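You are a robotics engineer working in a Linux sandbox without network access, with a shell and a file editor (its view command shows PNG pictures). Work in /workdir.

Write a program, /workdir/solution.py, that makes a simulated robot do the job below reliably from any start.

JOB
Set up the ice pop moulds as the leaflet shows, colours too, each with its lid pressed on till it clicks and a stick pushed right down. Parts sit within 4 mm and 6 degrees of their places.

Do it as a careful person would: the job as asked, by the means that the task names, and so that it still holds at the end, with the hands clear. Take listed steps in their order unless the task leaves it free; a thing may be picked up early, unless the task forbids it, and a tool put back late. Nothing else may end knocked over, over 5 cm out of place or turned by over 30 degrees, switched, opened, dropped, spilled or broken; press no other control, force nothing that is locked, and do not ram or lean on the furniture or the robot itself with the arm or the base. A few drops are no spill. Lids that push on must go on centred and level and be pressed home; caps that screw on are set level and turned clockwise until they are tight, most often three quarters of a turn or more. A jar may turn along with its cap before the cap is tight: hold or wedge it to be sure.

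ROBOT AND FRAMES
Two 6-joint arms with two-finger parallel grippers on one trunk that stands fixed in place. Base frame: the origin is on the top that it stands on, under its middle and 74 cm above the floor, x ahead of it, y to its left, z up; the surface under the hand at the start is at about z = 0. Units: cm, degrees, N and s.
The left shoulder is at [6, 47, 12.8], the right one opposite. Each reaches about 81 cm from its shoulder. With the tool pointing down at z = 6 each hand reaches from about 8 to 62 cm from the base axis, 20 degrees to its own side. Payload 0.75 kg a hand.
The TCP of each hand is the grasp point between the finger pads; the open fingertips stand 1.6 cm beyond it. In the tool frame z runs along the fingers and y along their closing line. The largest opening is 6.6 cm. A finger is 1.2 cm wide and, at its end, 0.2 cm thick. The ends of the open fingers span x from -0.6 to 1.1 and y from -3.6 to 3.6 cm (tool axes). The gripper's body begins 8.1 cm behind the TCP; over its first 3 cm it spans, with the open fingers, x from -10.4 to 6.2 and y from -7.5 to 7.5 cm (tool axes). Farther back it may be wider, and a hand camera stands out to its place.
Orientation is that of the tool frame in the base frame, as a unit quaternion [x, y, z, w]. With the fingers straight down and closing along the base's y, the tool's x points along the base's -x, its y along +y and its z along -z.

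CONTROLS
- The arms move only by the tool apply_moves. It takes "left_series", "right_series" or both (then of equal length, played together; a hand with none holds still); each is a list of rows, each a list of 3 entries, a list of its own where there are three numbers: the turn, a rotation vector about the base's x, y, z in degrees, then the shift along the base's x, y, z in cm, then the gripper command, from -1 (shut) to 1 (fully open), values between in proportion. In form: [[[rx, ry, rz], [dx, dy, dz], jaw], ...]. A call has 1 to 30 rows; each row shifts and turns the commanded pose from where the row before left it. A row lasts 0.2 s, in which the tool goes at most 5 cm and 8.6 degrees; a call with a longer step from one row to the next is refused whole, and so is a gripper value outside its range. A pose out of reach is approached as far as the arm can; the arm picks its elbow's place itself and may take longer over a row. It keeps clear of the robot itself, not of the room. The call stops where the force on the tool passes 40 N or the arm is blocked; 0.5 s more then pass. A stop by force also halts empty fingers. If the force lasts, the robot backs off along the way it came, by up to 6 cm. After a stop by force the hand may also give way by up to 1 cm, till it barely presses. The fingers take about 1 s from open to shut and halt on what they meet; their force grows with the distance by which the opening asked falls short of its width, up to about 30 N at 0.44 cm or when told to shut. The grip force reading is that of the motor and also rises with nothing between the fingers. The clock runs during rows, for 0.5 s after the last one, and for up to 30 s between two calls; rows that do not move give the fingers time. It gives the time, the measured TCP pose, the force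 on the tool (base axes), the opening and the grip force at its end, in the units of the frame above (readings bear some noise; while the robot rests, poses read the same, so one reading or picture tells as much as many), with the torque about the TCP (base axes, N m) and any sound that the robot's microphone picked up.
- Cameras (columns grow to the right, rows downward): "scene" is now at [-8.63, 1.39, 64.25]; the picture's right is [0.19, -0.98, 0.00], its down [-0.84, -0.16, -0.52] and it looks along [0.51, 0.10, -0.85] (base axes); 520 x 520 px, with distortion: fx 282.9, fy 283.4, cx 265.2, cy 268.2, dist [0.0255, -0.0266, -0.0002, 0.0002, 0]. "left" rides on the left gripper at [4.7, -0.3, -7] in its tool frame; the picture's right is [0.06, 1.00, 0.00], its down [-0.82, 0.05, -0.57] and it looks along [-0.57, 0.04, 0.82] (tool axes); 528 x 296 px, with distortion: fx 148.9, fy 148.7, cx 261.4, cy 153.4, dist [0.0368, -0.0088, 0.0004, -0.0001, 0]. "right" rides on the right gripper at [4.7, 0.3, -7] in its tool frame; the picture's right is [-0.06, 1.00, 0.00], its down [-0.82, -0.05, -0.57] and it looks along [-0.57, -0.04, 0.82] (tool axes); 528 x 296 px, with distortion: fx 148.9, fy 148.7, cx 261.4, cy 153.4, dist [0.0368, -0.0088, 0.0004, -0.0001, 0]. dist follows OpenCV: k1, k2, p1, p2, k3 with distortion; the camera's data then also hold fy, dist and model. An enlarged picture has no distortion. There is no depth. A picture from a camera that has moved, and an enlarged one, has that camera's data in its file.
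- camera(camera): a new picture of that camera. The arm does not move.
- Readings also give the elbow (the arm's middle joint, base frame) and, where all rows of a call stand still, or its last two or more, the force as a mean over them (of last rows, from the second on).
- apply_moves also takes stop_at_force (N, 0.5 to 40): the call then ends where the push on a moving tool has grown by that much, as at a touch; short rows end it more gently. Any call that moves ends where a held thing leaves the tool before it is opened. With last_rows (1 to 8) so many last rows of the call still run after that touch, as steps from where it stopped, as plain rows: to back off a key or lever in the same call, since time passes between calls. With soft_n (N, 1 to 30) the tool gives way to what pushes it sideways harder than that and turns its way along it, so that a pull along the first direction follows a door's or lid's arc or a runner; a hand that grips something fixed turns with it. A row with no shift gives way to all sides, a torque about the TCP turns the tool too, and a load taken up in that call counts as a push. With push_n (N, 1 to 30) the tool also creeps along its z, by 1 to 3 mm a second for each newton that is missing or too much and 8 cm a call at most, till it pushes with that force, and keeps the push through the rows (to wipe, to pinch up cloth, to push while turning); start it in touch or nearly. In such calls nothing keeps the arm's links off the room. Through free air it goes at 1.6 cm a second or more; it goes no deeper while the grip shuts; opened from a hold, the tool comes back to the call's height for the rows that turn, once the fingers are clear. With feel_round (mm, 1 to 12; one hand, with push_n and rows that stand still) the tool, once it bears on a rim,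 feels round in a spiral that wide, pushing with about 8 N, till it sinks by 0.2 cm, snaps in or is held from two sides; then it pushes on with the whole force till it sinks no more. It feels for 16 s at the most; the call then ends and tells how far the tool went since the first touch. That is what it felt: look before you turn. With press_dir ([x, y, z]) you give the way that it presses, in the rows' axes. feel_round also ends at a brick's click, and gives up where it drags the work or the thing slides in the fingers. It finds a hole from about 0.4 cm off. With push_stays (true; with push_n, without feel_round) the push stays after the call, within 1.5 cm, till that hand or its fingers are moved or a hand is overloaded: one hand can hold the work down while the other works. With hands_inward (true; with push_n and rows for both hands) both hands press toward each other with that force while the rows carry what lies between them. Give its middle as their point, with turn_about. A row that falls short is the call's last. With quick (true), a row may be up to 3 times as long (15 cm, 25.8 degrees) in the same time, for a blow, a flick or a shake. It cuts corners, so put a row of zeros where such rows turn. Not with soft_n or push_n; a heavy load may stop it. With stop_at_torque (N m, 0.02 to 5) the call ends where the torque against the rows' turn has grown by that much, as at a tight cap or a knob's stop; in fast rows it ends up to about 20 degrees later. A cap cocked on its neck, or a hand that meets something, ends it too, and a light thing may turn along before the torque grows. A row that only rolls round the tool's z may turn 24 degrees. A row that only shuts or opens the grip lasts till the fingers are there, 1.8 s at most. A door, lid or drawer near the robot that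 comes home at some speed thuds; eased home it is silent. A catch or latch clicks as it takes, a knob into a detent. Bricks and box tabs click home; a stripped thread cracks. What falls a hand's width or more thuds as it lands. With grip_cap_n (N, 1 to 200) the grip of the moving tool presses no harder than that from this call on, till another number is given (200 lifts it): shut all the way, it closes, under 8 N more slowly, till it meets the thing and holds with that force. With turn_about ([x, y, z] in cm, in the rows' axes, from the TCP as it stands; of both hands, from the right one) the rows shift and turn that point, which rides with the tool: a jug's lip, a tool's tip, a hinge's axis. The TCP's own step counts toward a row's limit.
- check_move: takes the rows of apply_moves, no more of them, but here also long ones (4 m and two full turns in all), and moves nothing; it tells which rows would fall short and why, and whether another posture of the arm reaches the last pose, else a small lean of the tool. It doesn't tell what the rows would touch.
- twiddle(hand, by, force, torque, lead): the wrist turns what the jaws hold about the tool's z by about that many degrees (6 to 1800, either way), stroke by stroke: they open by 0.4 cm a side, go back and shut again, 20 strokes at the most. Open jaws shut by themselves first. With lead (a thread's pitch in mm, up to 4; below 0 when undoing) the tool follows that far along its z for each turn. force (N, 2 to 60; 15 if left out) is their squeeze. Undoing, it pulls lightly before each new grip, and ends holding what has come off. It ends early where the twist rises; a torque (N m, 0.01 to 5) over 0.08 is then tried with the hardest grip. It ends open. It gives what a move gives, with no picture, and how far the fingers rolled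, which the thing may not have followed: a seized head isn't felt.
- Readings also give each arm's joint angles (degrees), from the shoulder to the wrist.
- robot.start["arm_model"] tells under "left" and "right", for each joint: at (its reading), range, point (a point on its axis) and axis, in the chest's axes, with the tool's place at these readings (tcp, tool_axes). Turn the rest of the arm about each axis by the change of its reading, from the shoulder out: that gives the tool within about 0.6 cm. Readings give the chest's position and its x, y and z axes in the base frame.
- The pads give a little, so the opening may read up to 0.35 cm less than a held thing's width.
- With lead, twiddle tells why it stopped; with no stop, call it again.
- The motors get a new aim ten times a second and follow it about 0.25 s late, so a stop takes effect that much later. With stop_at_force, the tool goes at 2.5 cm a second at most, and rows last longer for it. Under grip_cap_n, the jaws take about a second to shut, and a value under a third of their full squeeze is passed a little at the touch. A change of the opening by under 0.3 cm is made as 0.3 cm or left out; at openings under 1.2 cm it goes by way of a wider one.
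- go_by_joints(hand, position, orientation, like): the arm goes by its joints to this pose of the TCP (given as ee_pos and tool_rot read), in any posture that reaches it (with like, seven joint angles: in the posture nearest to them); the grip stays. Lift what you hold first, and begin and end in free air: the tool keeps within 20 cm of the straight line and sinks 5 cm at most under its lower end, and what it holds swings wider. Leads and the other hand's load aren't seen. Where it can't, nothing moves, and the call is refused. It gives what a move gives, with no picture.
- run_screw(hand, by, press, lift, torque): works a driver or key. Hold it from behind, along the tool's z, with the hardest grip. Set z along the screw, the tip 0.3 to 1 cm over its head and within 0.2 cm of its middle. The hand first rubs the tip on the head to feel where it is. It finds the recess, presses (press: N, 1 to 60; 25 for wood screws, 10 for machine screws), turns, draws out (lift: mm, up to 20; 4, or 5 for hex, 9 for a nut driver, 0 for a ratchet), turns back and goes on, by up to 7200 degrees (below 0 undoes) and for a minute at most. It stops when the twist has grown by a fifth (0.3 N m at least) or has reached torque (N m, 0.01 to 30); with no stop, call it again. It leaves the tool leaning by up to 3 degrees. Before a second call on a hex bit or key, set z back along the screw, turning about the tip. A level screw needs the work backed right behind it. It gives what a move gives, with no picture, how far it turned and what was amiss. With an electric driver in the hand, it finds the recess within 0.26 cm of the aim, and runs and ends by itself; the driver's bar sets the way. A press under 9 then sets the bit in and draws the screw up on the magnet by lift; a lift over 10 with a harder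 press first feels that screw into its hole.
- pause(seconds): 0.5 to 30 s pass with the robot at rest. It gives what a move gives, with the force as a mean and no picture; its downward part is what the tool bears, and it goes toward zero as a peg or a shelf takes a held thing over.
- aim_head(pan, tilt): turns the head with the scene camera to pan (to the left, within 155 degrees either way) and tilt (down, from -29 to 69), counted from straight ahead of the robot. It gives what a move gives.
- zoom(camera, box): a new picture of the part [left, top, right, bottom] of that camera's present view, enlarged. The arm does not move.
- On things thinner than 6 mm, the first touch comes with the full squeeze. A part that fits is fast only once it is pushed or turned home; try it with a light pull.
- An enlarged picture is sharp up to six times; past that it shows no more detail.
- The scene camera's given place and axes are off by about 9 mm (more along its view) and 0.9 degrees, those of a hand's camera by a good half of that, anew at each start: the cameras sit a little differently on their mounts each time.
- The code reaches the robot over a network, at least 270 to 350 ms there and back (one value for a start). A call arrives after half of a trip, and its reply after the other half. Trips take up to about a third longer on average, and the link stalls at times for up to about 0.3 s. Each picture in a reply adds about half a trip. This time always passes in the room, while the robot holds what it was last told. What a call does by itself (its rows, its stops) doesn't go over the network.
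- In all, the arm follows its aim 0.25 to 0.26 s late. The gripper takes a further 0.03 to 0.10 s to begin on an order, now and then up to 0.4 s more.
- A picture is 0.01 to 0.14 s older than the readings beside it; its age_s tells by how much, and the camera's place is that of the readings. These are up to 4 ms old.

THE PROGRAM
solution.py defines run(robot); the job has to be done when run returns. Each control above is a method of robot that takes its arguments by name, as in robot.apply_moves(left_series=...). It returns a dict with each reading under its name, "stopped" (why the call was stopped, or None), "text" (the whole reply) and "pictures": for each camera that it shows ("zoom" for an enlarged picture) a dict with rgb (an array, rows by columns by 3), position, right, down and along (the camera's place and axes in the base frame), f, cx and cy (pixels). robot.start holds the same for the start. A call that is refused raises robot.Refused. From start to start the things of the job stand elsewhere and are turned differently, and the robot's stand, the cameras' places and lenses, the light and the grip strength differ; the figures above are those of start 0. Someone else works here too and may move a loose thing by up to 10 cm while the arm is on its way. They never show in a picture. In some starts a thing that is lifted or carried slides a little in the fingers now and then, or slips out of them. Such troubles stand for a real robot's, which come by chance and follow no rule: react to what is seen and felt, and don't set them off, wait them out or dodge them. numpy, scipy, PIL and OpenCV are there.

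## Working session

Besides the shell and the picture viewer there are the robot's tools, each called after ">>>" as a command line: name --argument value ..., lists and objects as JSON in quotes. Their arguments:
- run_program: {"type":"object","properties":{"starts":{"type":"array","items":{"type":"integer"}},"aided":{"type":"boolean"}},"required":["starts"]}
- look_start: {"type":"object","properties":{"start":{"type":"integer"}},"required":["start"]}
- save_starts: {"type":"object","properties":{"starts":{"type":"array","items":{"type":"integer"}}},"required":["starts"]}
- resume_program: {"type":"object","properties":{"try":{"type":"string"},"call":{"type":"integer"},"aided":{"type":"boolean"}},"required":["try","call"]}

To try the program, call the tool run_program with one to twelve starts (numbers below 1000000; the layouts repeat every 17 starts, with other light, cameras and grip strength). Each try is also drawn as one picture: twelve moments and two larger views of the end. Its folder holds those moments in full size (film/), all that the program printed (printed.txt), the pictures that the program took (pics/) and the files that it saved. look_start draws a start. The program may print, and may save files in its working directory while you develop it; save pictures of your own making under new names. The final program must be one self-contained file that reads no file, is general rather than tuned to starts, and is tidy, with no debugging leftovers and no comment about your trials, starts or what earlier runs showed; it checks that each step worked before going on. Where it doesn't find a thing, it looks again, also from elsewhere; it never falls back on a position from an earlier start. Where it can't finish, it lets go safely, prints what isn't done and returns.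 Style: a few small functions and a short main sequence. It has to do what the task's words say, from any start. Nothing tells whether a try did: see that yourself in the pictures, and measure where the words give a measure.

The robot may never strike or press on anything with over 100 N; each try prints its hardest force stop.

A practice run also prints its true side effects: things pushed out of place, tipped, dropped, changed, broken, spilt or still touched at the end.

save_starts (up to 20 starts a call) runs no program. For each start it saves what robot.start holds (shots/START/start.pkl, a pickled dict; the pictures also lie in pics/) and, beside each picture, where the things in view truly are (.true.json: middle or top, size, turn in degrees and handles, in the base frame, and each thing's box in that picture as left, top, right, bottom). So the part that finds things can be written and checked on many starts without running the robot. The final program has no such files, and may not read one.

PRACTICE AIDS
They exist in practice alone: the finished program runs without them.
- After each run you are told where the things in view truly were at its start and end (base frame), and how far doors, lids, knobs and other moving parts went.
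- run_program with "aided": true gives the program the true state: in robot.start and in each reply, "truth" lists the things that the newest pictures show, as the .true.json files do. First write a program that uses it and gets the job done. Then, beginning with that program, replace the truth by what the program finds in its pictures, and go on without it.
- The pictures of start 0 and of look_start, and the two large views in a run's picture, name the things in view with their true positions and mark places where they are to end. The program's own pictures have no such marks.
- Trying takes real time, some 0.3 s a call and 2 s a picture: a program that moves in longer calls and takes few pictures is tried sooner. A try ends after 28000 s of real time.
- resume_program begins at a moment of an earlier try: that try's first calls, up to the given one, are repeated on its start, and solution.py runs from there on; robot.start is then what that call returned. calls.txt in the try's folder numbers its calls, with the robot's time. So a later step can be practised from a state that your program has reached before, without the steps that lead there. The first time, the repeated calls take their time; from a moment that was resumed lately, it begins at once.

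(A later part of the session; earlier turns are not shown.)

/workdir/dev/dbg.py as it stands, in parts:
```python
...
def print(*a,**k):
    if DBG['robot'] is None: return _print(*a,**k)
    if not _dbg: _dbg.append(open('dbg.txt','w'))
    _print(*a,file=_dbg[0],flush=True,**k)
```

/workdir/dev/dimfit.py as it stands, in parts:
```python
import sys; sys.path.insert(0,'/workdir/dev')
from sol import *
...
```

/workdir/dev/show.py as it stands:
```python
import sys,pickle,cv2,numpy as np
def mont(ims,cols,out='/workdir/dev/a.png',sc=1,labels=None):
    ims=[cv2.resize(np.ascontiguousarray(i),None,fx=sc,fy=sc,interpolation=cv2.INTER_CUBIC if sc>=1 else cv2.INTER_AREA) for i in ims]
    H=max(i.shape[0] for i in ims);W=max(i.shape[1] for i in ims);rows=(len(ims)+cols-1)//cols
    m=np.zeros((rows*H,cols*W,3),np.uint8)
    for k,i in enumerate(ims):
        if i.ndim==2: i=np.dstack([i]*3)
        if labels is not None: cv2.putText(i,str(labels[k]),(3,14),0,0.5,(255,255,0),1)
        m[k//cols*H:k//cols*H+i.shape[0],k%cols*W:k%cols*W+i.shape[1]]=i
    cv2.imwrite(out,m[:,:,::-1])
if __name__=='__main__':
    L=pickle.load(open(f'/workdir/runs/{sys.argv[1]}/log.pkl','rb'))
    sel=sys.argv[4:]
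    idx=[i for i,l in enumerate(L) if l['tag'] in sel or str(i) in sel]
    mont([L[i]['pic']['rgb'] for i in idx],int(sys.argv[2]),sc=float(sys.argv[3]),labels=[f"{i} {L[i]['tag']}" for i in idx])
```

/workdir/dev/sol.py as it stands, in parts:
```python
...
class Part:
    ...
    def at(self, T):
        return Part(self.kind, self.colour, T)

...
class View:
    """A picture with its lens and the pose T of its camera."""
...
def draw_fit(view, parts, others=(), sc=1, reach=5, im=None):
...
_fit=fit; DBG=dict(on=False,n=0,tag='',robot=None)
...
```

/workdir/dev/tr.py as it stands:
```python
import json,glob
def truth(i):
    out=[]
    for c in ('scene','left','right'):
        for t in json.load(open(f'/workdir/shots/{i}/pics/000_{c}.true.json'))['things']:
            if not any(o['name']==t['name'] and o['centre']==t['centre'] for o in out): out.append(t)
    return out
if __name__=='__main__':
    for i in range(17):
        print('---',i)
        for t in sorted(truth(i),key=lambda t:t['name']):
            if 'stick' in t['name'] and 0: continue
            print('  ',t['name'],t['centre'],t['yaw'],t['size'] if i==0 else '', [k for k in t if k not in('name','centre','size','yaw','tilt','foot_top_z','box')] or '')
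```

>>> run_program --starts '[3,12]' --aided true

```text
start 3: the program ran to its end; ended at 630 s after 412 calls; force stops 11, the hardest at 49 N; side effects: none; picture: runs/012_start3/film.png
truly, at the start (base frame, cm): ice pop mould stand middle [21.3, 5.0, 3.1], turned -90.0 degrees; mould holder middle [40.7, 3.8, 1.2], turned -104.0 degrees; pink ice pop mould middle [19.5, 37.7, 3.6], turned -80.0 degrees; yellow ice pop mould middle [6.3, 23.2, 3.6], turned 95.0 degrees; green ice pop mould middle [22.4, 28.9, 3.6], turned -99.0 degrees; green ice pop mould middle [27.7, 35.9, 3.6], turned 55.0 degrees; pink ice pop mould middle [29.5, 47.0, 3.6], turned -9.0 degrees; yellow ice pop mould middle [32.4, 22.7, 3.6], turned 117.0 degrees; ice pop stick middle [37.3, -16.5, 6.3], turned -100.0 degrees; ice pop stick middle [36.9, -19.9, 6.3], turned -100.0 degrees; ice pop stick middle [36.3, -23.2, 6.3], turned -100.0 degrees; ice pop stick middle [35.4, -26.5, 6.3], turned -100.0 degrees; ice pop stick middle [35.1, -29.9, 6.3], turned -100.0 degrees; ice pop stick middle [34.5, -33.3, 6.3], turned -100.0 degrees; mould lid middle [9.3, -10.7, 1.1], turned -121.0 degrees; mould lid middle [10.9, -21.1, 1.1], turned -100.0 degrees
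truly, at the end (base frame, cm):

start 12: the program ran to its end; ended at 579 s after 363 calls; force stops 0; side effects: none; picture: runs/012_start12/film.png
truly, at the start (base frame, cm): ice pop mould stand middle [18.5, 0.2, 3.1], turned -67.0 degrees; mould holder middle [41.7, 1.6, 1.2], turned -105.0 degrees; pink ice pop mould middle [30.1, 30.0, 3.6], turned 126.0 degrees; yellow ice pop mould middle [21.6, 23.7, 3.6], turned 150.0 degrees; green ice pop mould middle [36.1, 40.4, 3.6], turned 41.0 degrees; green ice pop mould middle [42.2, 30.3, 3.6], turned -48.0 degrees; pink ice pop mould middle [52.1, 32.9, 3.6], turned -31.0 degrees; yellow ice pop mould middle [34.7, 22.1, 3.6], turned 79.0 degrees; ice pop stick middle [50.6, -16.5, 6.3], turned -95.0 degrees; ice pop stick middle [50.6, -19.9, 6.3], turned -95.0 degrees; ice pop stick middle [50.3, -23.3, 6.3], turned -95.0 degrees; ice pop stick middle [49.7, -26.6, 6.3], turned -95.0 degrees; ice pop stick middle [49.7, -30.1, 6.3], turned -95.0 degrees; ice pop stick middle [49.3, -33.4, 6.3], turned -95.0 degrees; mould lid middle [21.6, -24.3, 1.1], turned -83.0 degrees; mould lid middle [28.5, -27.7, 1.1], turned -108.0 degrees
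truly, at the end (base frame, cm): ice pop mould stand middle [18.5, 0.2, 3.1], turned -67.0 degrees; mould holder middle [18.4, 0.2, 6.2], turned -67.0 degrees; pink ice pop mould middle [15.3, -1.1, 4.4], turned -67.0 degrees; yellow ice pop mould middle [21.6, 23.7, 3.6], turned 150.0 degrees; green ice pop mould middle [36.1, 40.4, 3.6], turned 41.0 degrees; green ice pop mould middle [17.9, -7.4, 4.4], turned 114.0 degrees; pink ice pop mould middle [24.4, -4.7, 4.4], turned -67.0 degrees; yellow ice pop mould middle [34.7, 22.1, 3.6], turned 79.0 degrees; ice pop stick middle [50.7, -16.5, 6.3], turned -96.0 degrees; ice pop stick middle [50.4, -19.9, 6.3], turned -96.0 degrees; ice pop stick middle [50.0, -23.3, 6.3], turned -96.0 degrees; ice pop stick middle [17.9, -7.4, 6.9], turned -66.0 degrees; ice pop stick middle [24.3, -4.7, 6.9], turned 113.0 degrees; ice pop stick middle [15.3, -1.2, 6.9], turned -67.0 degrees; mould lid middle [15.3, -1.1, 8.5], turned -67.0 degrees; mould lid middle [24.4, -4.7, 8.5], turned 113.0 degrees
```

```bash
cd /workdir; sed -n '/plan wood/,$p' runs/012_start12/dbg.txt | cut -c1-170; grep -E 'width|push|!!' runs/012_start12/dbg.txt | head -30| cut -c1-170
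```

```text
plan wood stick 0.0 right 0.2 0.0
   fit#78 c261 stickx6 share 0.77 n 101 moved [ 0.19  0.02  0.01  0.06 -0.04  1.11]
   fit#79 c262 stickx1 share 0.98 n 124 moved [ 0.05  0.05 -0.    0.22 -0.46 -0.01]
   width 0.09 30.9 [-1.6 -0.5  0. ] [ 0.05  0.01  0.09 -0.34  0.01  0.22]
   fit#80 c270 stickx1 share 0.93 n 114 moved [-0.09  0.04 -0.05 -0.28 -0.59  0.09]
  picked c270 tcp [ 48.83 -34.91  14.52] F [-0.1  0.4 -1.8] w 0.09   held [ 48.6  -34.6    4.08   1.82   0.08  85.29]
   fit#81 c272 stickx1 share 0.94 n 45 moved [ 0.03 -0.01  0.02  0.06  0.44  0.01]
   fit#82 c272 holderx8 share 0.69 n 184 moved [ 0.04  0.15 -0.03  0.02  0.01  0.07]
   fit#83 c272 lidx1 share 1.00 n 59 moved [ 0.02 -0.    0.    0.   -0.    0.09]
   align [-0.47 -0.31  1.62 -0.52  0.48 -0.19]
   fit#84 c276 stickx1 share 0.71 n 34 moved [-0.01 -0.01 -0.    0.05 -0.15  0.03]
   fit#85 c276 holderx8 share 0.71 n 175 moved [-0.03  0.   -0.02  0.02 -0.    0.01]
   fit#86 c276 lidx1 share 1.00 n 61 moved [ 0.   -0.    0.    0.   -0.01  0.07]
   align [-0.17  0.27 -0.29  0.55  0.28 -0.12]
   fit#87 c280 stickx1 share 0.84 n 43 moved [ 0.01  0.    0.01 -0.04 -0.    0.  ]
   fit#88 c280 holderx8 share 0.69 n 175 moved [-0.02 -0.02 -0.01  0.01 -0.    0.01]
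   fit#89 c280 lidx1 share 1.00 n 60 moved [ 0.   -0.    0.   -0.   -0.01 -0.09]
   align [-0.03  0.04  0.03  0.23 -0.15  0.37]
   fit#90 c281 lidx1 share 0.97 n 128 moved [ 0.06 -0.12  0.   -0.    0.   -0.13]
   fit#91 c281 stickx1 share 0.62 n 72 moved [ 0.03 -0.12  0.    0.01 -0.05  0.04]
  scene rel [-0.07  0.01  2.73  0.24 -0.2   0.54]
  8 c282 tcp [15.25 -2.37 19.61] F [1.7 1.7 1.1] w 0.09   held [ 15.26  -2.28   9.12  -0.38  -0.22 112.16]
  7 c283 tcp [15.2  -2.4  18.59] F [1.5 3.8 1.2] w 0.09   held [ 15.18  -2.34   8.1   -0.38   0.05 112.16]
  6 c284 tcp [15.22 -2.41 17.35] F [1.2 5.  1. ] w 0.09   held [ 15.19  -2.34   6.86  -0.25   0.05 112.07]
  4 c285 tcp [15.29 -2.5  15.64] F [-0.2  1.1  1.7] w 0.09   held [ 15.25  -2.4    5.15  -0.11  -0.09 112.58]
  2 c286 tcp [15.34 -2.35 13.72] F [-0.7  0.2  0.7] w 0.09   held [ 15.32  -2.18   3.23   0.03  -0.49 112.58]
  0.5 c287 tcp [15.24 -2.45 12.03] F [-0.3  0.3  1.3] w 0.09   held [ 15.21  -2.33   1.54  -0.11  -0.22 112.08]
  0 c288 tcp [15.25 -2.35 11.6 ] F [0.2 0.5 6.3] w 0.09   held [ 15.22  -2.24   1.11  -0.11  -0.22 112.08]
  -0.2 c289 tcp [15.25 -2.23 11.56] F [-0.5  0.3 10.2] w 0.09   held [ 15.22  -2.04   1.07   0.16  -0.63 112.18]
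   fit#92 c290 stickx1 share 1.00 n 15 moved [-0.02 -0.   -0.02 -0.04  0.   -0.01]
   fit#93 c293 stickx1 share 0.88 n 44 moved [0.03 0.01 0.02 0.12 0.5  0.01]
   TRUTH ice pop stick [15.3, -1.2, 6.9] -67.0 0
plan wood stick 0.0 right 0.2 0.0
   fit#94 c295 stickx5 share 0.64 n 63 moved [ 0.02 -0.05  0.    0.09 -0.08  0.16]
   fit#95 c296 stickx1 share 0.98 n 121 moved [ 0.04  0.04 -0.    0.16 -0.37 -0.03]
   width 0.09 30.7 [2.4 1.  2. ] [-0.04 -0.    0.22  0.03  0.15 -0.2 ]
   fit#96 c304 stickx1 share 0.94 n 101 moved [-0.04  0.02 -0.02  0.06  0.    0.07]
  picked c304 tcp [ 48.96 -31.36  14.21] F [ 0.1  0.1 -1.7] w 0.09   held [ 48.7  -31.45   3.86   0.89   0.93  85.49]
   fit#97 c307 stickx1 share 0.90 n 60 moved [ 0.01 -0.01  0.01  0.09 -0.03  0.02]
   fit#98 c307 holderx9 share 0.68 n 204 moved [-0.02  0.07  0.03  0.02 -0.02  0.07]
   fit#99 c307 lidx1 share 1.00 n 77 moved [-0.01 -0.    0.    0.   -0.01 -0.13]
   align [ 0.24  0.    1.58 -0.26 -0.42  0.45]
   fit#100 c311 stickx1 share 0.79 n 46 moved [ 0.    0.    0.01  0.05 -0.    0.  ]
   fit#101 c311 holderx9 share 0.72 n 201 moved [ 0.01  0.01  0.01  0.04  0.   -0.05]
   fit#102 c311 lidx1 share 1.00 n 76 moved [ 0.   -0.01  0.    0.   -0.   -0.13]
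   align [ 0.08  0.12 -0.21  0.08 -0.32  0.08]
   fit#103 c315 stickx1 share 0.81 n 50 moved [-0.01  0.   -0.   -0.06 -0.07  0.  ]
   fit#104 c315 holderx9 share 0.71 n 211 moved [ 0.    0.03  0.02  0.03 -0.01  0.03]
   fit#105 c315 lidx1 share 1.00 n 77 moved [-0.   -0.    0.    0.   -0.01 -0.1 ]
   align [ 0.07  0.01  0.12  0.08 -0.1   0.26]
   fit#106 c316 lidx1 share 0.98 n 125 moved [-0.04 -0.03 -0.   -0.    0.   -0.07]
   fit#107 c316 stickx1 share 0.77 n 89 moved [-0.05  0.01 -0.    0.2   0.35  0.05]
  scene rel [0.16 0.08 2.81 0.29 0.25 0.38]
  8 c317 tcp [24.16 -5.77 19.58] F [0.6 1.9 2. ] w 0.09   held [ 24.28  -5.82   9.2    0.    -0.69 -67.15]
  7 c318 tcp [24.22 -5.87 18.57] F [1.2 1.2 1.3] w 0.09   held [ 24.36  -5.96   8.19  -0.12  -0.93 -67.25]
  6 c319 tcp [24.17 -5.85 17.39] F [1.3 1.6 2. ] w 0.09   held [ 24.28  -5.9    7.01   0.    -0.69 -67.34]
  4 c320 tcp [24.23 -5.87 15.57] F [0.3 0.5 1.6] w 0.09   held [ 24.33  -5.94   5.19  -0.12  -0.69 -67.81]
  2 c321 tcp [24.22 -5.82 13.36] F [1.3 0.3 0.9] w 0.09   held [ 24.26  -5.94   2.98  -0.61  -0.57 -67.48]
  0.5 c322 tcp [24.18 -5.86 11.93] F [-0.1 -0.7  1.4] w 0.09   held [ 24.28  -5.96   1.56  -0.24  -0.81 -67.49]
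  0 c323 tcp [24.18 -5.81 11.49] F [0.5 1.4 4.7] w 0.09   held [ 24.31  -5.87   1.12   0.    -0.81 -67.39]
  -0.2 c324 tcp [24.22 -5.79 11.49] F [-0.4  1.6  9.3] w 0.09   held [ 24.35  -5.85   1.12   0.    -0.81 -67.49]
   fit#108 c325 stickx1 share 0.92 n 23 moved [-0.01  0.01 -0.    0.04  0.02  0.  ]
   fit#109 c328 stickx1 share 0.68 n 43 moved [ 0.01 -0.    0.01  0.33  0.12 -0.07]
   TRUTH ice pop stick [24.3, -4.7, 6.9] 113.0 1
plan wood stick 0.0 right 0.2 0.0
   fit#110 c331 stickx4 share 0.59 n 156 moved [ 0.46 -0.01 -0.    0.03  0.01 -1.3 ]
   fit#111 c332 stickx1 share 0.02 n 3 moved [ 0.    0.    0.   -0.04  0.03  0.  ]
   width 0.09 30.6 [-1.2  0.  -0.3] [-0.11 -0.02 -0.08 -0.17 -0.26  0.  ]
   fit#112 c340 stickx1 share 0.93 n 150 moved [-0.02 -0.01  0.01 -0.32 -0.52  0.36]
  picked c340 tcp [ 49.48 -28.3   14.75] F [ 0.5  0.3 -2. ] w 0.09   held [ 49.25 -27.93   3.93   1.33   0.52  85.28]
   fit#113 c342 stickx1 share 0.84 n 97 moved [ 0.02 -0.01  0.   -0.24  0.03  0.1 ]
   fit#114 c342 holderx10 share 0.87 n 394 moved [ 0.05  0.11 -0.04 -0.03  0.06 -0.06]
   fit#115 c342 lidx1 share 1.00 n 89 moved [-0.   -0.    0.    0.    0.02 -0.07]
   align [-0.34 -0.21  1.32  0.06  0.35  0.11]
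   fit#116 c346 stickx1 share 0.79 n 88 moved [-0.01 -0.01 -0.02 -0.11 -0.05  0.01]
   fit#117 c346 holderx10 share 0.90 n 363 moved [ 0.    0.02 -0.01  0.01  0.04  0.02]
   fit#118 c346 lidx1 share 1.00 n 85 moved [ 0.   -0.01  0.    0.    0.02 -0.09]
   align [-0.17  0.15 -0.17  0.67  0.15  0.14]
   fit#119 c348 stickx1 share 0.95 n 106 moved [ 0.01  0.    0.   -0.04 -0.04 -0.  ]
   fit#120 c348 holderx10 share 0.88 n 360 moved [-0.   -0.02 -0.   -0.    0.02 -0.01]
   fit#121 c348 lidx1 share 1.00 n 84 moved [ 0.   -0.    0.   -0.    0.02 -0.05]
   align [-0.11  0.01 -0.04  0.22  0.01  0.24]
   fit#122 c349 stickx1 share 0.93 n 104 moved [ 0.    0.   -0.    0.   -0.   -0.02]
   fit#123 c349 holderx10 share 0.89 n 365 moved [-0.01 -0.   -0.   -0.    0.02  0.02]
   fit#124 c349 lidx1 share 1.00 n 87 moved [-0.   -0.    0.    0.    0.02 -0.02]
   align [-0.1   0.01 -0.02  0.19 -0.01  0.26]
   fit#125 c350 lidx1 share 1.00 n 117 moved [ 0.04  0.14  0.   -0.    0.   -0.16]
   fit#126 c350 stickx1 share 0.93 n 102 moved [-0.14 -0.18  0.    0.06  0.    0.11]
  scene rel [   0.35    0.08    2.67   -0.     -0.39 -179.47]
  8 c351 tcp [17.79 -8.59 20.21] F [ 0.3 -0.2  2. ] w 0.09   held [ 17.83  -8.38   9.36  -1.14  -0.14 112.31]
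  7 c352 tcp [17.8  -8.61 18.88] F [0.1 0.  1.2] w 0.09   held [ 17.86  -8.4    8.03  -1.26  -0.17 112.39]
  6 c353 tcp [17.67 -8.67 17.78] F [0.9 0.7 1.3] w 0.09   held [ 17.6   -8.5    6.93  -0.73   0.49 112.56]
  4 c354 tcp [17.68 -8.68 15.86] F [-0.2 -0.2  1. ] w 0.09   held [ 17.68  -8.56   5.01  -1.27   0.46 112.66]
  2 c355 tcp [17.76 -8.66 13.83] F [0.1 0.2 1.6] w 0.09   held [ 17.74  -8.53   2.97  -1.09   0.55 112.34]
  0.5 c356 tcp [17.79 -8.56 12.33] F [-0.7  0.2  2.6] w 0.09   held [ 17.77  -8.38   1.47  -0.9    0.28 112.26]
  0 c357 tcp [17.7  -8.6  11.89] F [ 0.5 -0.2  3.8] w 0.09   held [ 17.71  -8.41   1.03  -1.06   0.12 112.38]
  -0.2 c358 tcp [17.75 -8.58 11.89] F [-0.6 -1.   6. ] w 0.09   held [ 17.78  -8.33   1.03  -0.96  -0.23 112.7 ]
   fit#127 c359 stickx1 share 0.67 n 6 moved [-0.01 -0.01 -0.01  0.   -0.02  0.  ]
   fit#128 c362 stickx1 share 0.80 n 45 moved [-0.02  0.02 -0.01  0.26 -0.32  0.31]
   TRUTH ice pop stick [17.9, -7.4, 6.9] -66.0 0
   width 0.72 30.9 [-1.3 -2.4  3.7] [-0.05  0.19  0.08  0.24 -0.1  -0.39]
   width 2.44 11.6 [0.3 0.2 1.6] [-0.06 -0.05  0.18  0.29 -0.05  0.31]
   width 2.44 11.8 [0.8 0.9 0.7] [-0.01  0.12  0.21 -0.29  0.18  0.09]
   width 2.46 11.4 [ 0.4 -0.5  0.2] [-0.06  0.1  -0.04 -0.4  -0.18 -0.35]
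   width 1.28 30.9 [-0.3  0.6  6.1] [-0.08 -0.02  0.07  0.22  0.25  0.46]
  push c193 tcp [15.11 -2.02 10.11] F [-1.2  2.4 12.5] w 1.28   held [ 15.17  -1.96   7.42  -0.44  -1.57 111.98]
  push c194 tcp [15.19 -1.97 10.07] F [-0.1 -1.1 18.4] w 1.28   held [ 15.26  -1.88   7.38  -0.16  -2.38 112.05]
   !! c 195 None {'heard': 'snap'} ['heard: snap']
  push c195 tcp [15.2  -1.99  9.97] F [-0.6 -4.3 24.5] w 1.28   held [ 15.28  -1.88   7.28  -0.03  -2.79 112.05]
   width 1.28 31.1 [0.  1.3 6.4] [ 0.01 -0.01  0.07 -0.   -0.16  0.03]
  push c226 tcp [24.07 -5.75 10.12] F [-0.6 -0.3 12.3] w 1.28   held [ 24.18  -5.79   7.43   1.8   -0.01 -67.43]
   !! c 227 None {'heard': 'snap'} ['heard: snap']
  push c227 tcp [24.05 -5.7  10.02] F [-1.7 -1.4 17.8] w 1.28   held [ 24.17  -5.71   7.33   2.53   0.24 -67.4 ]
   width 1.28 30.9 [0.3 0.1 0.3] [ 0.2   0.12  0.03 -0.11  0.51 -0.11]
  push c253 tcp [17.63 -7.89 10.07] F [-0.1 -2.8 15.7] w 1.28   held [ 17.81  -8.21   7.4    0.31  -1.01 -68.14]
   !! c 254 None {'heard': 'snap'} ['heard: snap']
  push c254 tcp [17.66 -7.92 10.  ] F [ 0.  -3.3 19.4] w 1.28   held [ 17.85  -8.24   7.32   0.56  -1.13 -68.13]
   width 0.09 30.9 [-1.6 -0.5  0. ] [ 0.05  0.01  0.09 -0.34  0.01  0.22]
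   width 0.09 30.7 [2.4 1.  2. ] [-0.04 -0.    0.22  0.03  0.15 -0.2 ]
   width 0.09 30.6 [-1.2  0.  -0.3] [-0.11 -0.02 -0.08 -0.17 -0.26  0.  ]
```

```bash
cd /workdir; grep -E 'width|push|!!|plan|TRUTH|TROU|scene' runs/012_start3/dbg.txt | cut -c1-200
```

```text
plan 0.0 right [ -0.23   0.     2.43   0.   165.     0.  ]
   width 0.74 32.8 [-3.1 -2.7 -0.8] [ 0.19  0.03 -0.03  0.12  0.31 -0.14]
plan pink mould 0.7570693485649715 left 2.6 0.0 0.4965618919999999
   width 2.45 9.8 [ 1.5 -1.7  2.2] [-0.03 -0.05  0.14 -0.12 -0.42 -0.08]
   TRUTH pink ice pop mould [17.8, 5.0, 4.4] 90.0 0
plan pink mould 0.0 left 2.6 0.0 0.04706357800000038
   width 2.45 9.4 [ 2.4 -1.3  1.6] [ 0.12 -0.07  0.08  0.13 -0.03 -0.05]
   TRUTH pink ice pop mould [24.6, -2.8, 7.3] -90.0 45
plan green mould 0.0 left 2.6 0.0 0.03460107300000104
   width 2.45 9.5 [0.1 0.6 1.3] [-0.03  0.14  0.19  0.03 -0.04 -0.09]
   TRUTH green ice pop mould [18.0, -0.8, 7.3] 90.0 41
plan white lid 0.3582540707792703 left 1.2 0.04000000000000001
   width 1.28 33.6 [-0.4 -2.1 -0.7] [ 0.01 -0.08  0.16  0.18  0.26 -0.04]
  push c213 tcp [17.05  5.55 10.05] F [ 0.2  6.7 14. ] w 1.28   held [17.06  5.62  7.5  -0.39  0.03 90.11]
   !! c 214 None {'heard': 'snap'} ['heard: snap']
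  push c214 tcp [17.05  5.58  9.92] F [-1.   9.6 20.4] w 1.28   held [17.06  5.64  7.37 -0.52  0.16 89.94]
   TRUTH mould lid [18.0, 5.0, 8.4] -90.0 0
   TRUTH mould lid [17.9, 5.1, 8.5] -90.0 1
plan white lid 0.3582540707792836 right 1.2 0.04000000000000001
   width 1.28 33.0 [-0.3 -0.1 -0.6] [ 0.01 -0.03  0.03 -0.13 -0.12  0.15]
   !! c 234 stopped in row 4 (right hand): the force on the tool passed its limit at 49 N (the readings are from after the stop); the commanded pose is now the measured one {} ['stops so far: 1, the h
   !! c 236 stopped in row 4 (right hand): the force on the tool passed its limit at 44 N (the readings are from after the stop); the commanded pose is now the measured one {} ['stops so far: 2, the h
   !! c 239 stopped in row 4 (right hand): the force on the tool passed its limit at 44 N (the readings are from after the stop); the commanded pose is now the measured one {} ['stops so far: 3, the h
   !! c 242 stopped in row 4 (right hand): the force on the tool passed its limit at 43 N (the readings are from after the stop); the commanded pose is now the measured one {} ['stops so far: 4, the h
   !! c 244 stopped in row 4 (right hand): the force on the tool passed its limit at 44 N (the readings are from after the stop); the commanded pose is now the measured one {} ['stops so far: 5, the h
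   !! c 247 stopped in row 4 (right hand): the force on the tool passed its limit at 43 N (the readings are from after the stop); the commanded pose is now the measured one {} ['stops so far: 6, the h
   !! c 249 stopped in row 8 (right hand): the force on the tool passed its limit at 42 N (the readings are from after the stop); the commanded pose is now the measured one {} ['stops so far: 7, the h
   !! c 251 stopped in row 1 (right hand): the force on the tool passed its limit at 41 N (the readings are from after the stop); the commanded pose is now the measured one {} ['stops so far: 8, the h
  push c252 tcp [22.92 -0.56 14.48] F [-0.7 -2.4 13.4] w 1.28   held [22.92 -0.01 11.71  3.53 -6.23 91.27]
  push c253 tcp [22.95 -0.46 14.5 ] F [-1.8 -4.8 18.8] w 1.28   held [22.96  0.14 11.73  3.97 -7.11 91.11]
  push c254 tcp [22.96 -0.36 14.53] F [-3.  -6.2 25.5] w 1.28   held [22.98  0.27 11.77  4.4  -7.87 91.11]
  push c255 tcp [22.96 -0.26 14.53] F [-4.2 -8.5 31.8] w 1.28   held [22.99  0.4  11.78  4.68 -8.5  91.1 ]
   TRUTH mould lid [23.9, -0.4, 13.0] -89.0 12
   !! c 257 stopped in row 1 (right hand): the force on the tool passed its limit at 40 N (the readings are from after the stop); the commanded pose is now the measured one {} ['stops so far: 9, the h
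   TRUTH mould lid [18.0, 5.3, 8.5] -90.0 2
plan white lid 0.3582540707793047 right 1.2 0.04000000000000001
   width 1.28 33.5 [ 0.6 -0.2  1.8] [-0.01  0.02  0.05  0.26 -0.05 -0.08]
   !! c 276 stopped in row 1 (right hand): the force on the tool passed its limit at 41 N (the readings are from after the stop); the commanded pose is now the measured one {} ['stops so far: 10, the 
   !! c 287 stopped in row 4 (right hand): the force on the tool passed its limit at 42 N (the readings are from after the stop); the commanded pose is now the measured one {} ['stops so far: 11, the 
  push c290 tcp [17.01 -1.45 11.87] F [ -2.  -11.9  13. ] w 1.3   held [17.01 -1.41  9.04  0.13 -0.31 90.06]
  push c291 tcp [17.02 -1.44 11.86] F [ -2.5 -12.5  18.9] w 1.3   held [17.02 -1.4   9.03  0.14 -0.31 89.98]
  push c292 tcp [17.02 -1.43 11.82] F [ -2.8 -13.9  25.1] w 1.3   held [17.03 -1.39  8.99  0.15 -0.44 89.99]
  push c293 tcp [17.01 -1.43 11.79] F [ -3.5 -17.8  31.5] w 1.3   held [17.02 -1.38  8.96  0.29 -0.69 90.  ]
   TRUTH mould lid [18.1, 6.0, 8.9] -90.0 13
   TRUTH mould lid [18.1, 6.0, 8.7] -90.0 15
plan wood stick 0.16000000000000003 right 0.2 0.16000000000000003
   width 0.07 32.7 [ 2.1 -0.1  1.3] [ 0.04  0.07 -0.02  0.09 -0.06  0.17]
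  scene rel [-0.16  0.1   2.79 -0.24 -0.01 -0.09]
   TRUTH ice pop stick [18.0, 11.8, 4.5] 90.0 127
plan wood stick 0.0 right 0.2 0.0
   width 0.07 33.3 [ 3.4  0.6 -0.4] [ 0.07  0.11  0.08 -0.34  0.21 -0.07]
  scene rel [-0.05 -0.07  2.4   0.18  0.43  0.07]
   TRUTH ice pop stick [24.6, 7.1, 3.4] 7.0 64
plan wood stick 0.0 right 0.2 0.0
   width 0.07 33.2 [ 1.8 -0.1  2. ] [ 0.06  0.05  0.14 -0.24  0.06  0.08]
  scene rel [-0.15 -0.21  2.72 -0.04  0.65 -0.13]
   TRUTH ice pop stick [17.8, -4.6, 8.2] -90.0 49
```

View /workdir/runs/012_start3/film.png

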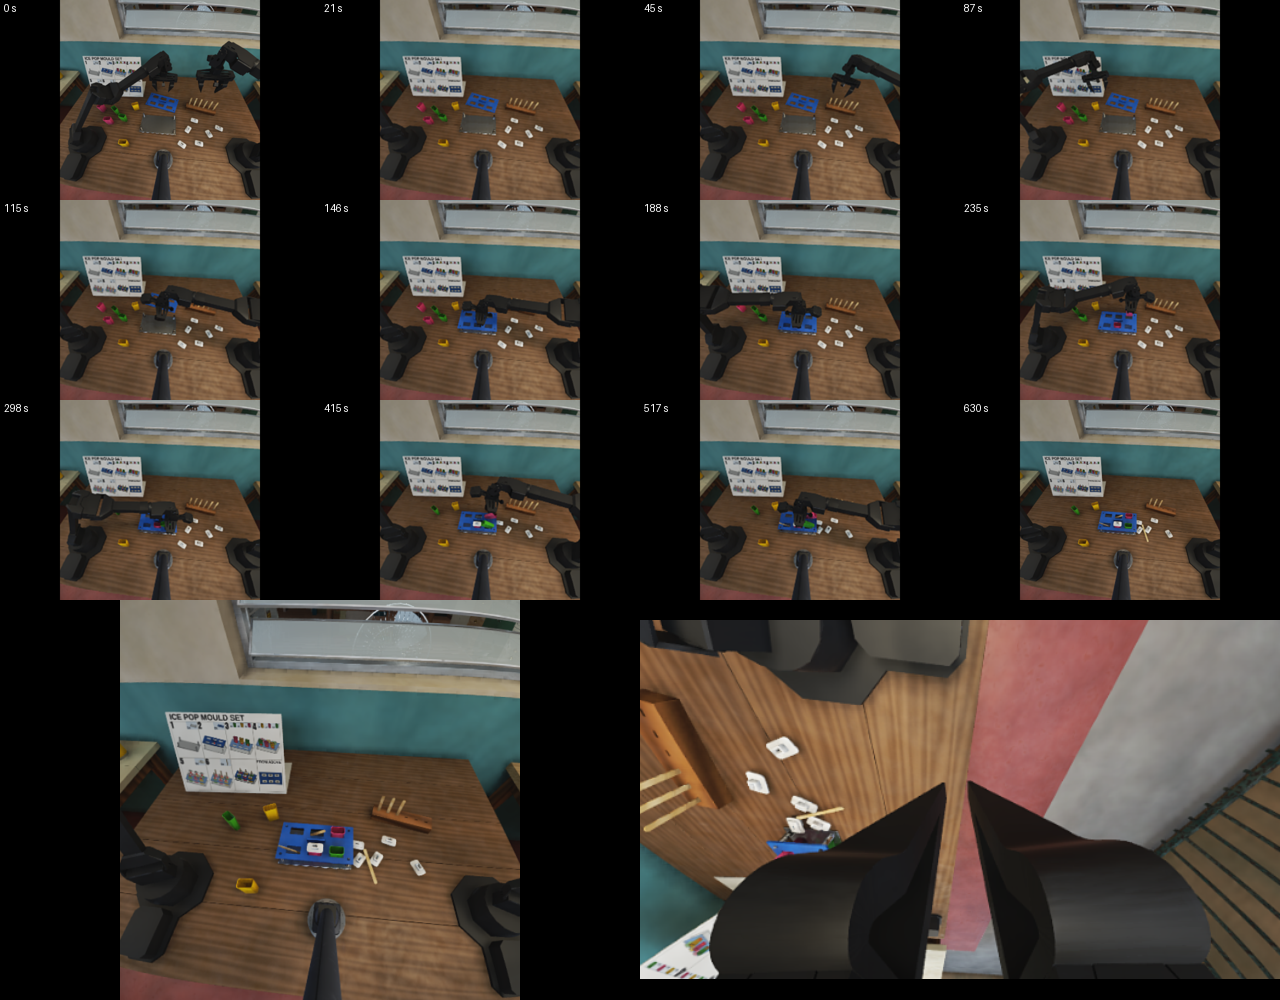

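```bash
cd /workdir; awk '/plan pink mould 0.0/,/plan white/' runs/012_start3/dbg.txt | cut -c1-150 | head -64
```

```text
plan pink mould 0.0 left 2.6 0.0 0.04706357800000038
   fit#21 c126 mouldx1 share 1.00 n 201 moved [-0.03 -0.15 -0.1  -0.05  0.14  0.26]
   fit#22 c130 mouldx1 share 1.00 n 205 moved [-0.02  0.03 -0.03 -0.01  0.03  0.03]
   width 2.45 9.4 [ 2.4 -1.3  1.6] [ 0.12 -0.07  0.08  0.13 -0.03 -0.05]
   fit#23 c136 mouldx1 share 0.98 n 188 moved [ 0.01 -0.09  0.02 -0.59  0.07  0.13]
  picked c136 tcp [28.19 47.58 10.77] F [-0.3  0.3 -2.5] w 2.45   held [ 28.34  47.61   3.79   0.01  -1.17 170.67]
   fit#24 c138 mouldx1 share 0.56 n 83 moved [-0.    0.    0.08 -0.02 -2.27  0.04]
   fit#25 c138 holderx3 share 0.98 n 48 moved [ 0.03 -0.05 -0.02 -0.    0.01 -0.  ]
   align [-0.17  0.13  1.68 -0.02  0.51 -0.21]
   fit#26 c142 mouldx1 share 0.58 n 77 moved [ 0.    0.01  0.12 -0.06 -3.79 -0.  ]
   fit#27 c142 holderx3 share 0.94 n 45 moved [-0.03  0.02  0.01  0.01 -0.    0.04]
   align [-0.12  0.   -0.2   0.16 -0.1  -0.12]
   fit#28 c144 mouldx1 share 0.62 n 82 moved [-0.    0.01  0.08  0.07 -2.56 -0.01]
   fit#29 c144 holderx3 share 0.98 n 45 moved [ 0.01  0.   -0.02 -0.    0.   -0.01]
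   align [-0.38  0.03 -0.1   0.3   2.34 -0.09]
   fit#30 c148 mouldx1 share 0.63 n 84 moved [ 0.02  0.01  0.03 -0.05 -1.19  0.01]
   fit#31 c148 holderx3 share 0.96 n 46 moved [-0.01  0.    0.01  0.01  0.   -0.01]
   align [-0.26  0.09 -0.02 -0.06  1.12 -0.08]
   c151 tcp [23.81 -1.7  12.04] F [ 2.6 -7.7  7.6] w 2.45   held [23.91 -2.    4.91 -1.98  0.57 89.89]
   c152 tcp [23.71 -1.56  8.43] F [-0.7 -2.6  6.2] w 2.27   held [23.7  -1.66  1.29 -0.08  0.04 89.87]
   c153 tcp [23.69 -1.5   8.24] F [ 3.7 -9.6  7.6] w 2.23   held [23.71 -1.63  1.1  -0.47  0.05 90.01]
   fit#32 c156 mouldx1 share 0.10 n 15 moved [-0.    0.01  0.   -0.13  0.   -0.  ]
   TRUTH pink ice pop mould [24.6, -2.8, 7.3] -90.0 45
plan green mould 0.0 left 2.6 0.0 0.03460107300000104
   fit#33 c158 mouldx1 share 0.98 n 190 moved [ 0.14  0.25 -0.08  0.08 -0.09  1.03]
   fit#34 c162 mouldx1 share 0.96 n 190 moved [ 0.01 -0.02 -0.04  0.08 -0.01  0.05]
   width 2.45 9.5 [0.1 0.6 1.3] [-0.03  0.14  0.19  0.03 -0.04 -0.09]
   fit#35 c167 mouldx1 share 0.92 n 174 moved [ 0.01  0.15 -0.03  1.42  0.22 -0.29]
  picked c167 tcp [20.95 29.86 10.54] F [ 0.6  0.7 -2.1] w 2.45   held [20.95 29.86  3.68 -0.93 -0.91 81.61]
   fit#36 c169 mouldx1 share 0.59 n 70 moved [-0.02 -0.    0.03  0.05 -1.82 -0.16]
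   fit#37 c169 holderx4 share 0.29 n 36 moved [-0.03 -0.01  0.01  0.01 -0.   -0.01]
   align [ 0.3   0.21  2.16 -0.02 -0.9   0.79]
   fit#38 c173 mouldx1 share 0.57 n 73 moved [-0.02 -0.02  0.12  0.07 -3.02 -0.13]
   fit#39 c173 holderx4 share 0.22 n 24 moved [ 0.   -0.01  0.01  0.01  0.   -0.04]
   align [ 0.15 -0.06 -0.29 -0.13  0.11  0.04]
   fit#40 c176 mouldx1 share 0.51 n 68 moved [-0.01 -0.01  0.1   0.1  -2.45 -0.16]
   fit#41 c176 holderx4 share 0.24 n 26 moved [-0.02 -0.03  0.02  0.02  0.01 -0.03]
   align [ 0.11 -0.08  0.03 -0.09  0.14  0.04]
   fit#42 c177 mouldx1 share 0.56 n 75 moved [-0.02 -0.02  0.11  0.13 -2.31 -0.18]
   fit#43 c177 holderx4 share 0.23 n 25 moved [-0.03 -0.02  0.02  0.01  0.   -0.  ]
   align [ 0.11 -0.08  0.04 -0.08  0.13  0.03]
   c178 tcp [17.03 -1.7  12.06] F [-0.1 -0.4  9.6] w 2.47   held [ 17.1   -1.84   5.19  -0.79  -1.52 -90.14]
   c179 tcp [17.09 -1.16  7.96] F [-0.4  2.2  6.4] w 2.27   held [ 17.11  -1.09   1.08   0.37   0.13 -90.03]
   c180 tcp [17.08 -1.26  7.82] F [-1.5 10.8  6.7] w 2.27   held [ 17.1   -1.19   0.94   0.36   0.13 -89.87]
   fit#44 c183 mouldx1 share 0.02 n 4 moved [ 0.   -0.03  0.    0.42  0.    0.01]
   TRUTH green ice pop mould [18.0, -0.8, 7.3] 90.0 41
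plan white lid 0.3582540707792703 left 1.2 0.04000000000000001
```

```bash
cd /workdir/dev; cat dimfit.py; cat > rp.py <<'E'
import sys; sys.path.insert(0,'/workdir/dev')
from sol import *
import sol
from show import mont
def load(run):
    L={l['n']:l for l in pickle.load(open(f'/workdir/runs/{run}/log.pkl','rb'))}
    F=pickle.load(open(f'/workdir/runs/{run}/fits.pkl','rb')); out={}
    for k,f in F.items():
        views=[]
        for n,T,g in f['views']:
            v=View(L[n]['pic'],g); v.T=T; v.cam=L[n]['cam']; v.truth=L[n]['truth']; views.append(v)
        out[k]=dict(f,views=views,parts=[Part(*p) for p in f['parts']],others=[Part(*p) for p in f['others']],k=k,run=run)
    return out
def redo(f,sigma=None,reaches=None):
    parts=[Part(p.kind,p.colour,p.T) for p in f['parts']]; others=[Part(p.kind,p.colour,p.T) for p in f['others']]
    r=sol._fit(f['views'],parts,f['pivot'],f['sigma'] if sigma is None else sigma,reaches or f['reaches'],others)
    return r,[p.at(r.motion@p.T) for p in parts],others
def pic(f,r,moved,others,sc=1):
    im=draw_fit(f['views'][0],moved,others+moved,sc); cv2.putText(im,f"{f['run'][9:]}:{f['k']} {r.share:.2f} {r.count}",(3,14),0,.5,(255,255,0),1); return im
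E
python3 - <<'E'
from rp import *
F=load('012_start3')
mont([np.clip(F[k]['views'][0].rgb*1.3,0,255).astype(np.uint8) for k in (23,26,38,32)]+[pic(F[k],*redo(F[k])) for k in (23,26,38,39)],4,sc=.95)
E
```

```text
import sys; sys.path.insert(0,'/workdir/dev')
from sol import *
import sol
from show import mont
from tr import truth
def load(s,run='008'):
    L=pickle.load(open(f'/workdir/runs/{run}_start{s}/log.pkl','rb'))
    parts=[Part(*p) for p in pickle.load(open(f'/workdir/runs/{run}_start{s}/parts.pkl','rb'))]
    g=white_balance(L[0]['pic']); whole=View(L[0]['pic'],g)
    e=[float(x) for x in open(f'/workdir/runs/{run}_start{s}/printed.txt').readline().split('[')[1].split(']')[0].split()]
    whole.T=whole.T@twist(np.array(e))
    zs=[]
    for l in L:
        if l['tag']=='survey' and l['box']:
            v=View(l['pic'],g); v.T=whole.T; zs.append(v)
    return L,parts,whole,zs
def bestview(zs,p):
    c=[v for v in zs if v.shows(v.pixels(put(p.T,p.shape.corners))).all()]
    return max(c,key=lambda v:v.focal[0]-.1*norm(v.pixels(p.middle)-260)) if c else None
def dimfit(kind,make,x0,items,sig=FLAT,iters=6,prior=.3):
    """items: (view,part,others)"""
    x=np.array(x0,float)
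    for it in range(iters):
        SHAPES[kind]=make(x); H=np.eye(len(x))/prior**2; b=-(x-x0)/prior**2; sh=[]
        for k,(v,p,others) in enumerate(items):
            p=p.at(p.T); m,s,c,_=fit([v],[p],p.T,sig,(7,4,3),others); p=p.at(m@p.T); items[k]=(v,p,others); sh.append(s)
            # points with their edge index and fraction
            P,u,d=outline(v,p,others); o,f,_=find_edges(v,u,d,p.colour,4); P,u,d,o=P[f],u[f],d[f],o[f]
            Q=put(inv(p.T),P); E=p.shape.edges; A,B=E[:,0],E[:,1]
            t=np.clip(((Q[:,None]-A)*(B-A)).sum(-1)/((B-A)**2).sum(-1),0,1); dist=norm(Q[:,None]-A-t[...,None]*(B-A),axis=-1); i=dist.argmin(1); t=t[np.arange(len(Q)),i][:,None]
            J=[]
            for j in range(len(x)):
                E2=make(x+1e-3*np.eye(len(x))[j]).edges; J.append(((v.pixels(put(p.T,E2[i,0]*(1-t)+E2[i,1]*t))-u)*d).sum(1)*1e3)
            for j in range(6):
                J.append(((v.pixels(put(p.T@twist(np.eye(6)[j]*1e-3),Q))-u)*d).sum(1)*1e3)
            J=np.array(J).T; w=1/(1+(o/1.5)**2)**2/4; n=len(x)
            M=J.T*w@J; M[n:,n:]+=np.diag((np.array(sig)+1e-4)**-2.); r=J.T*w@o
            K=M[:n,n:]@inv(M[n:,n:]); H+=M[:n,:n]-K@M[n:,:n]; b+=r[:n]-K@r[n:]
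        x+=np.linalg.solve(H,b); print(x.round(3),np.mean(sh).round(3),np.min(sh).round(2))
    SHAPES[kind]=make(x); return x
```

View /workdir/dev/a.png

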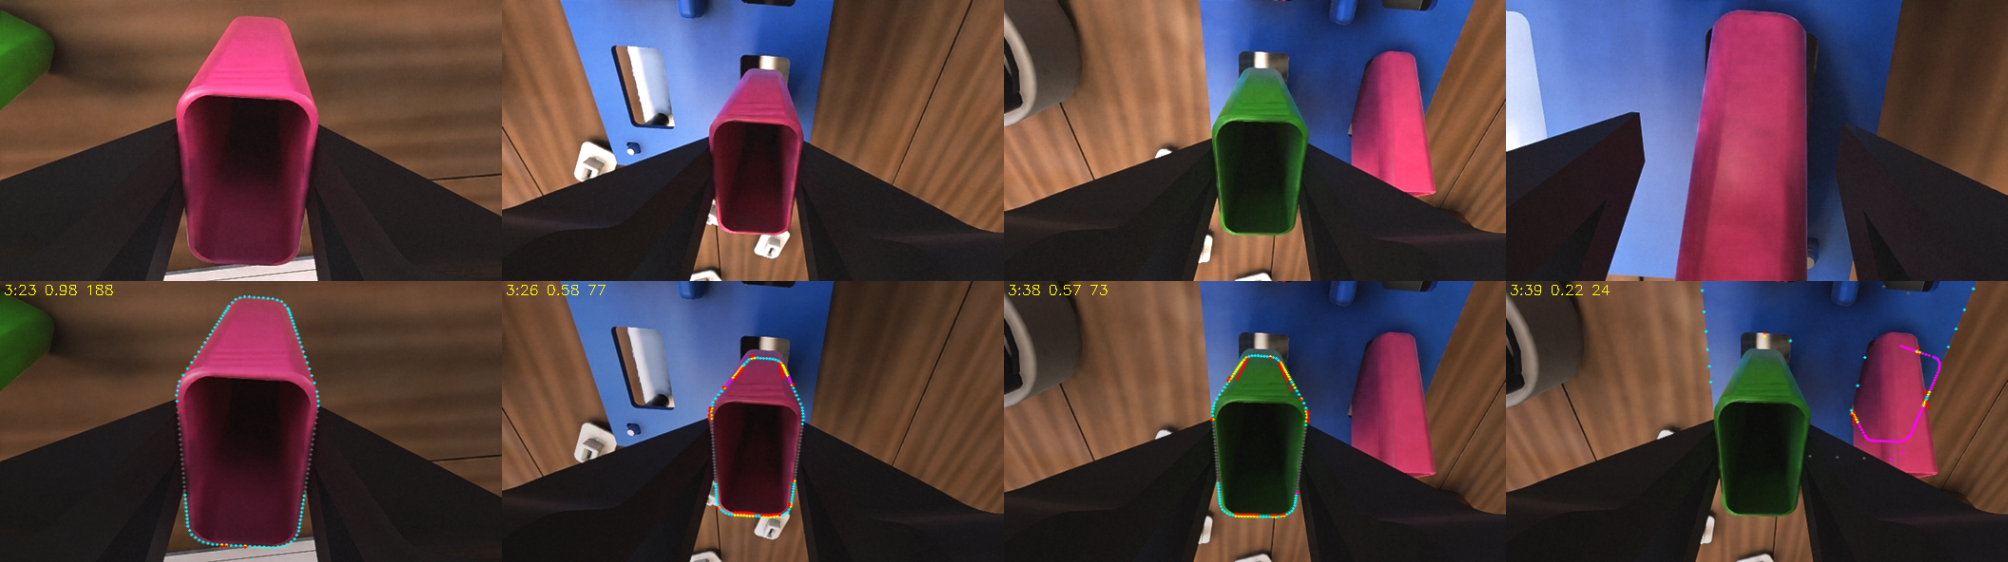

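```bash
cd /workdir/dev; python3 - <<'E'
from rp import *
F=load('012_start3'); G=load('012_start12')
def col(v,x,y0,y1,st=2):
    h,s,val=cv2.split(cv2.cvtColor(v.rgb/255,cv2.COLOR_RGB2HSV))
    print(' '.join(f"{h[y,x]:.0f}/{s[y,x]:.2f}/{val[y,x]:.2f}" for y in range(y0,y1,st)))
col(F[26]['views'][0],275,66,92); col(F[38]['views'][0],268,64,92)
lid=[f for f in G.values() if f['parts'][0].kind=='lid']; print([(f['k'],round(f['share'],2)) for f in lid])
ks=[81,84,79,111,112,116,90,126]
mont([pic(G[k],*redo(G[k]))[:296,:528] if G[k]['views'][0].cam!='scene' else cv2.resize(pic(G[k],*redo(G[k])),(296,296)) for k in ks],4,sc=.95)
E
```

```text
27/0.16/0.84 27/0.15/0.84 29/0.15/0.85 338/0.13/0.70 290/0.37/0.42 293/0.41/0.43 304/0.43/0.41 315/0.50/0.42 324/0.55/0.45 328/0.59/0.48 331/0.62/0.49 333/0.65/0.51 335/0.65/0.52
39/0.09/0.87 40/0.09/0.87 44/0.07/0.87 356/0.01/0.87 175/0.13/0.29 192/0.29/0.34 177/0.29/0.32 157/0.35/0.33 146/0.41/0.33 133/0.44/0.35 129/0.47/0.36 127/0.50/0.37 120/0.52/0.37 118/0.56/0.38
[(39, np.float64(1.0)), (40, np.float64(1.0)), (41, np.float64(0.99)), (42, np.float64(1.0)), (45, np.float64(1.0)), (48, np.float64(1.0)), (51, np.float64(0.98)), (52, np.float64(0.86)), (53, np.float64(1.0)), (54, np.float64(1.0)), (55, np.float64(1.0)), (56, np.float64(0.89)), (59, np.float64(1.0)), (62, np.float64(0.99)), (65, np.float64(1.0)), (66, np.float64(1.0)), (67, np.float64(1.0)), (68, np.float64(1.0)), (69, np.float64(1.0)), (70, np.float64(1.0)), (73, np.float64(1.0)), (76, np.float64(1.0)), (77, np.float64(0.97)), (83, np.float64(1.0)), (86, np.float64(1.0)), (89, np.float64(1.0)), (90, np.float64(0.97)), (99, np.float64(1.0)), (102, np.float64(1.0)), (105, np.float64(1.0)), (106, np.float64(0.98)), (115, np.float64(1.0)), (118, np.float64(1.0)), (121,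 np.float64(1.0)), (124, np.float64(1.0)), (125, np.float64(1.0))]
```

View /workdir/dev/a.png

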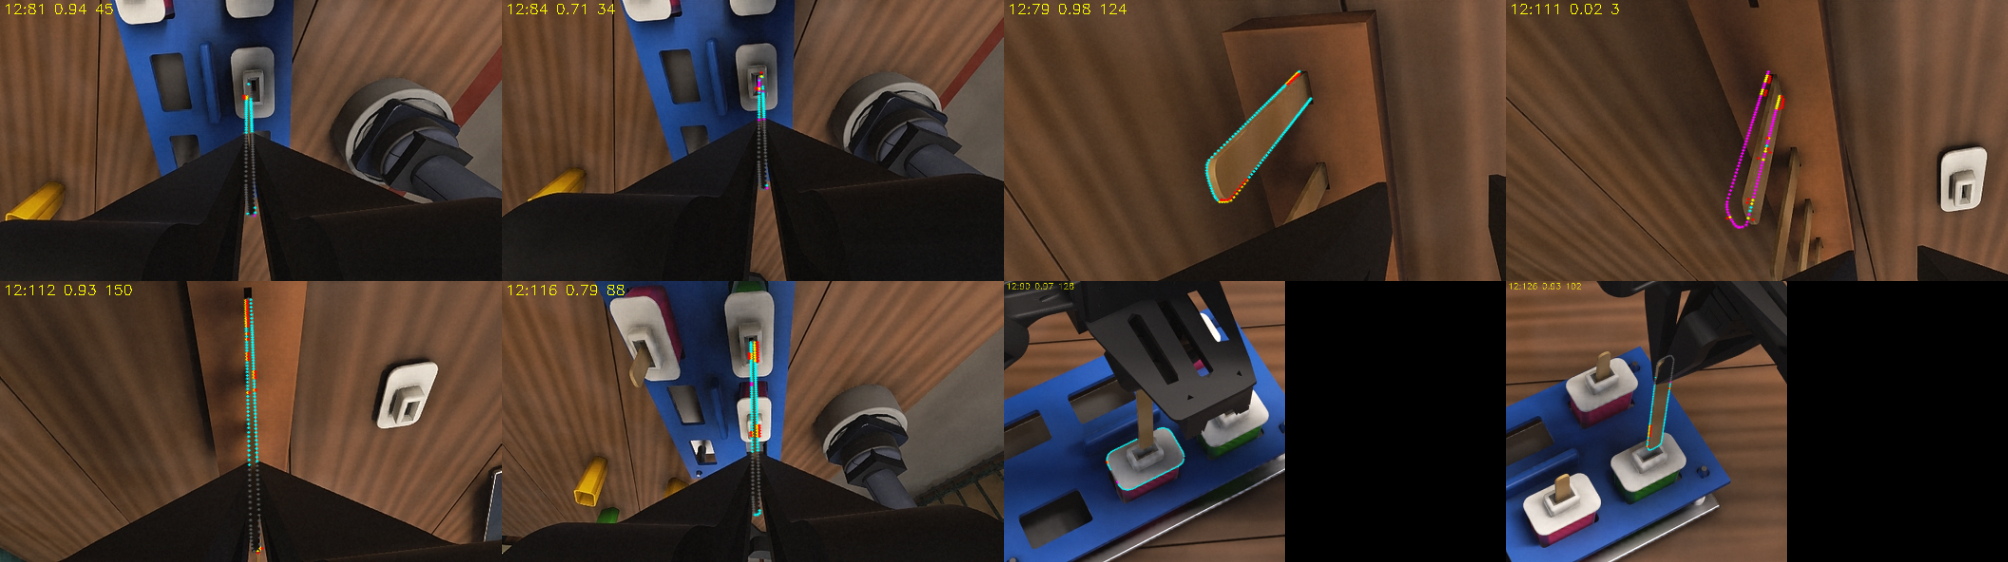

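```bash
cd /workdir/dev; python3 - <<'E'
import pickle,glob,re
from rp import *
ims=[]
for run in ('012_start3','012_start12'):
    L=pickle.load(open(f'/workdir/runs/{run}/log.pkl','rb'))
    z=[l for l in L if l['tag']=='survey']
    ims.append(z[2]['pic']['rgb'])
mont(ims,2,sc=1.8)
E
grep -h leaflet ../runs/012_start*/dbg.txt
```

```text
white leaflet [60.74 25.15 -0.  ] -91.1
white leaflet [43.04 41.84  0.  ] -85.8
```

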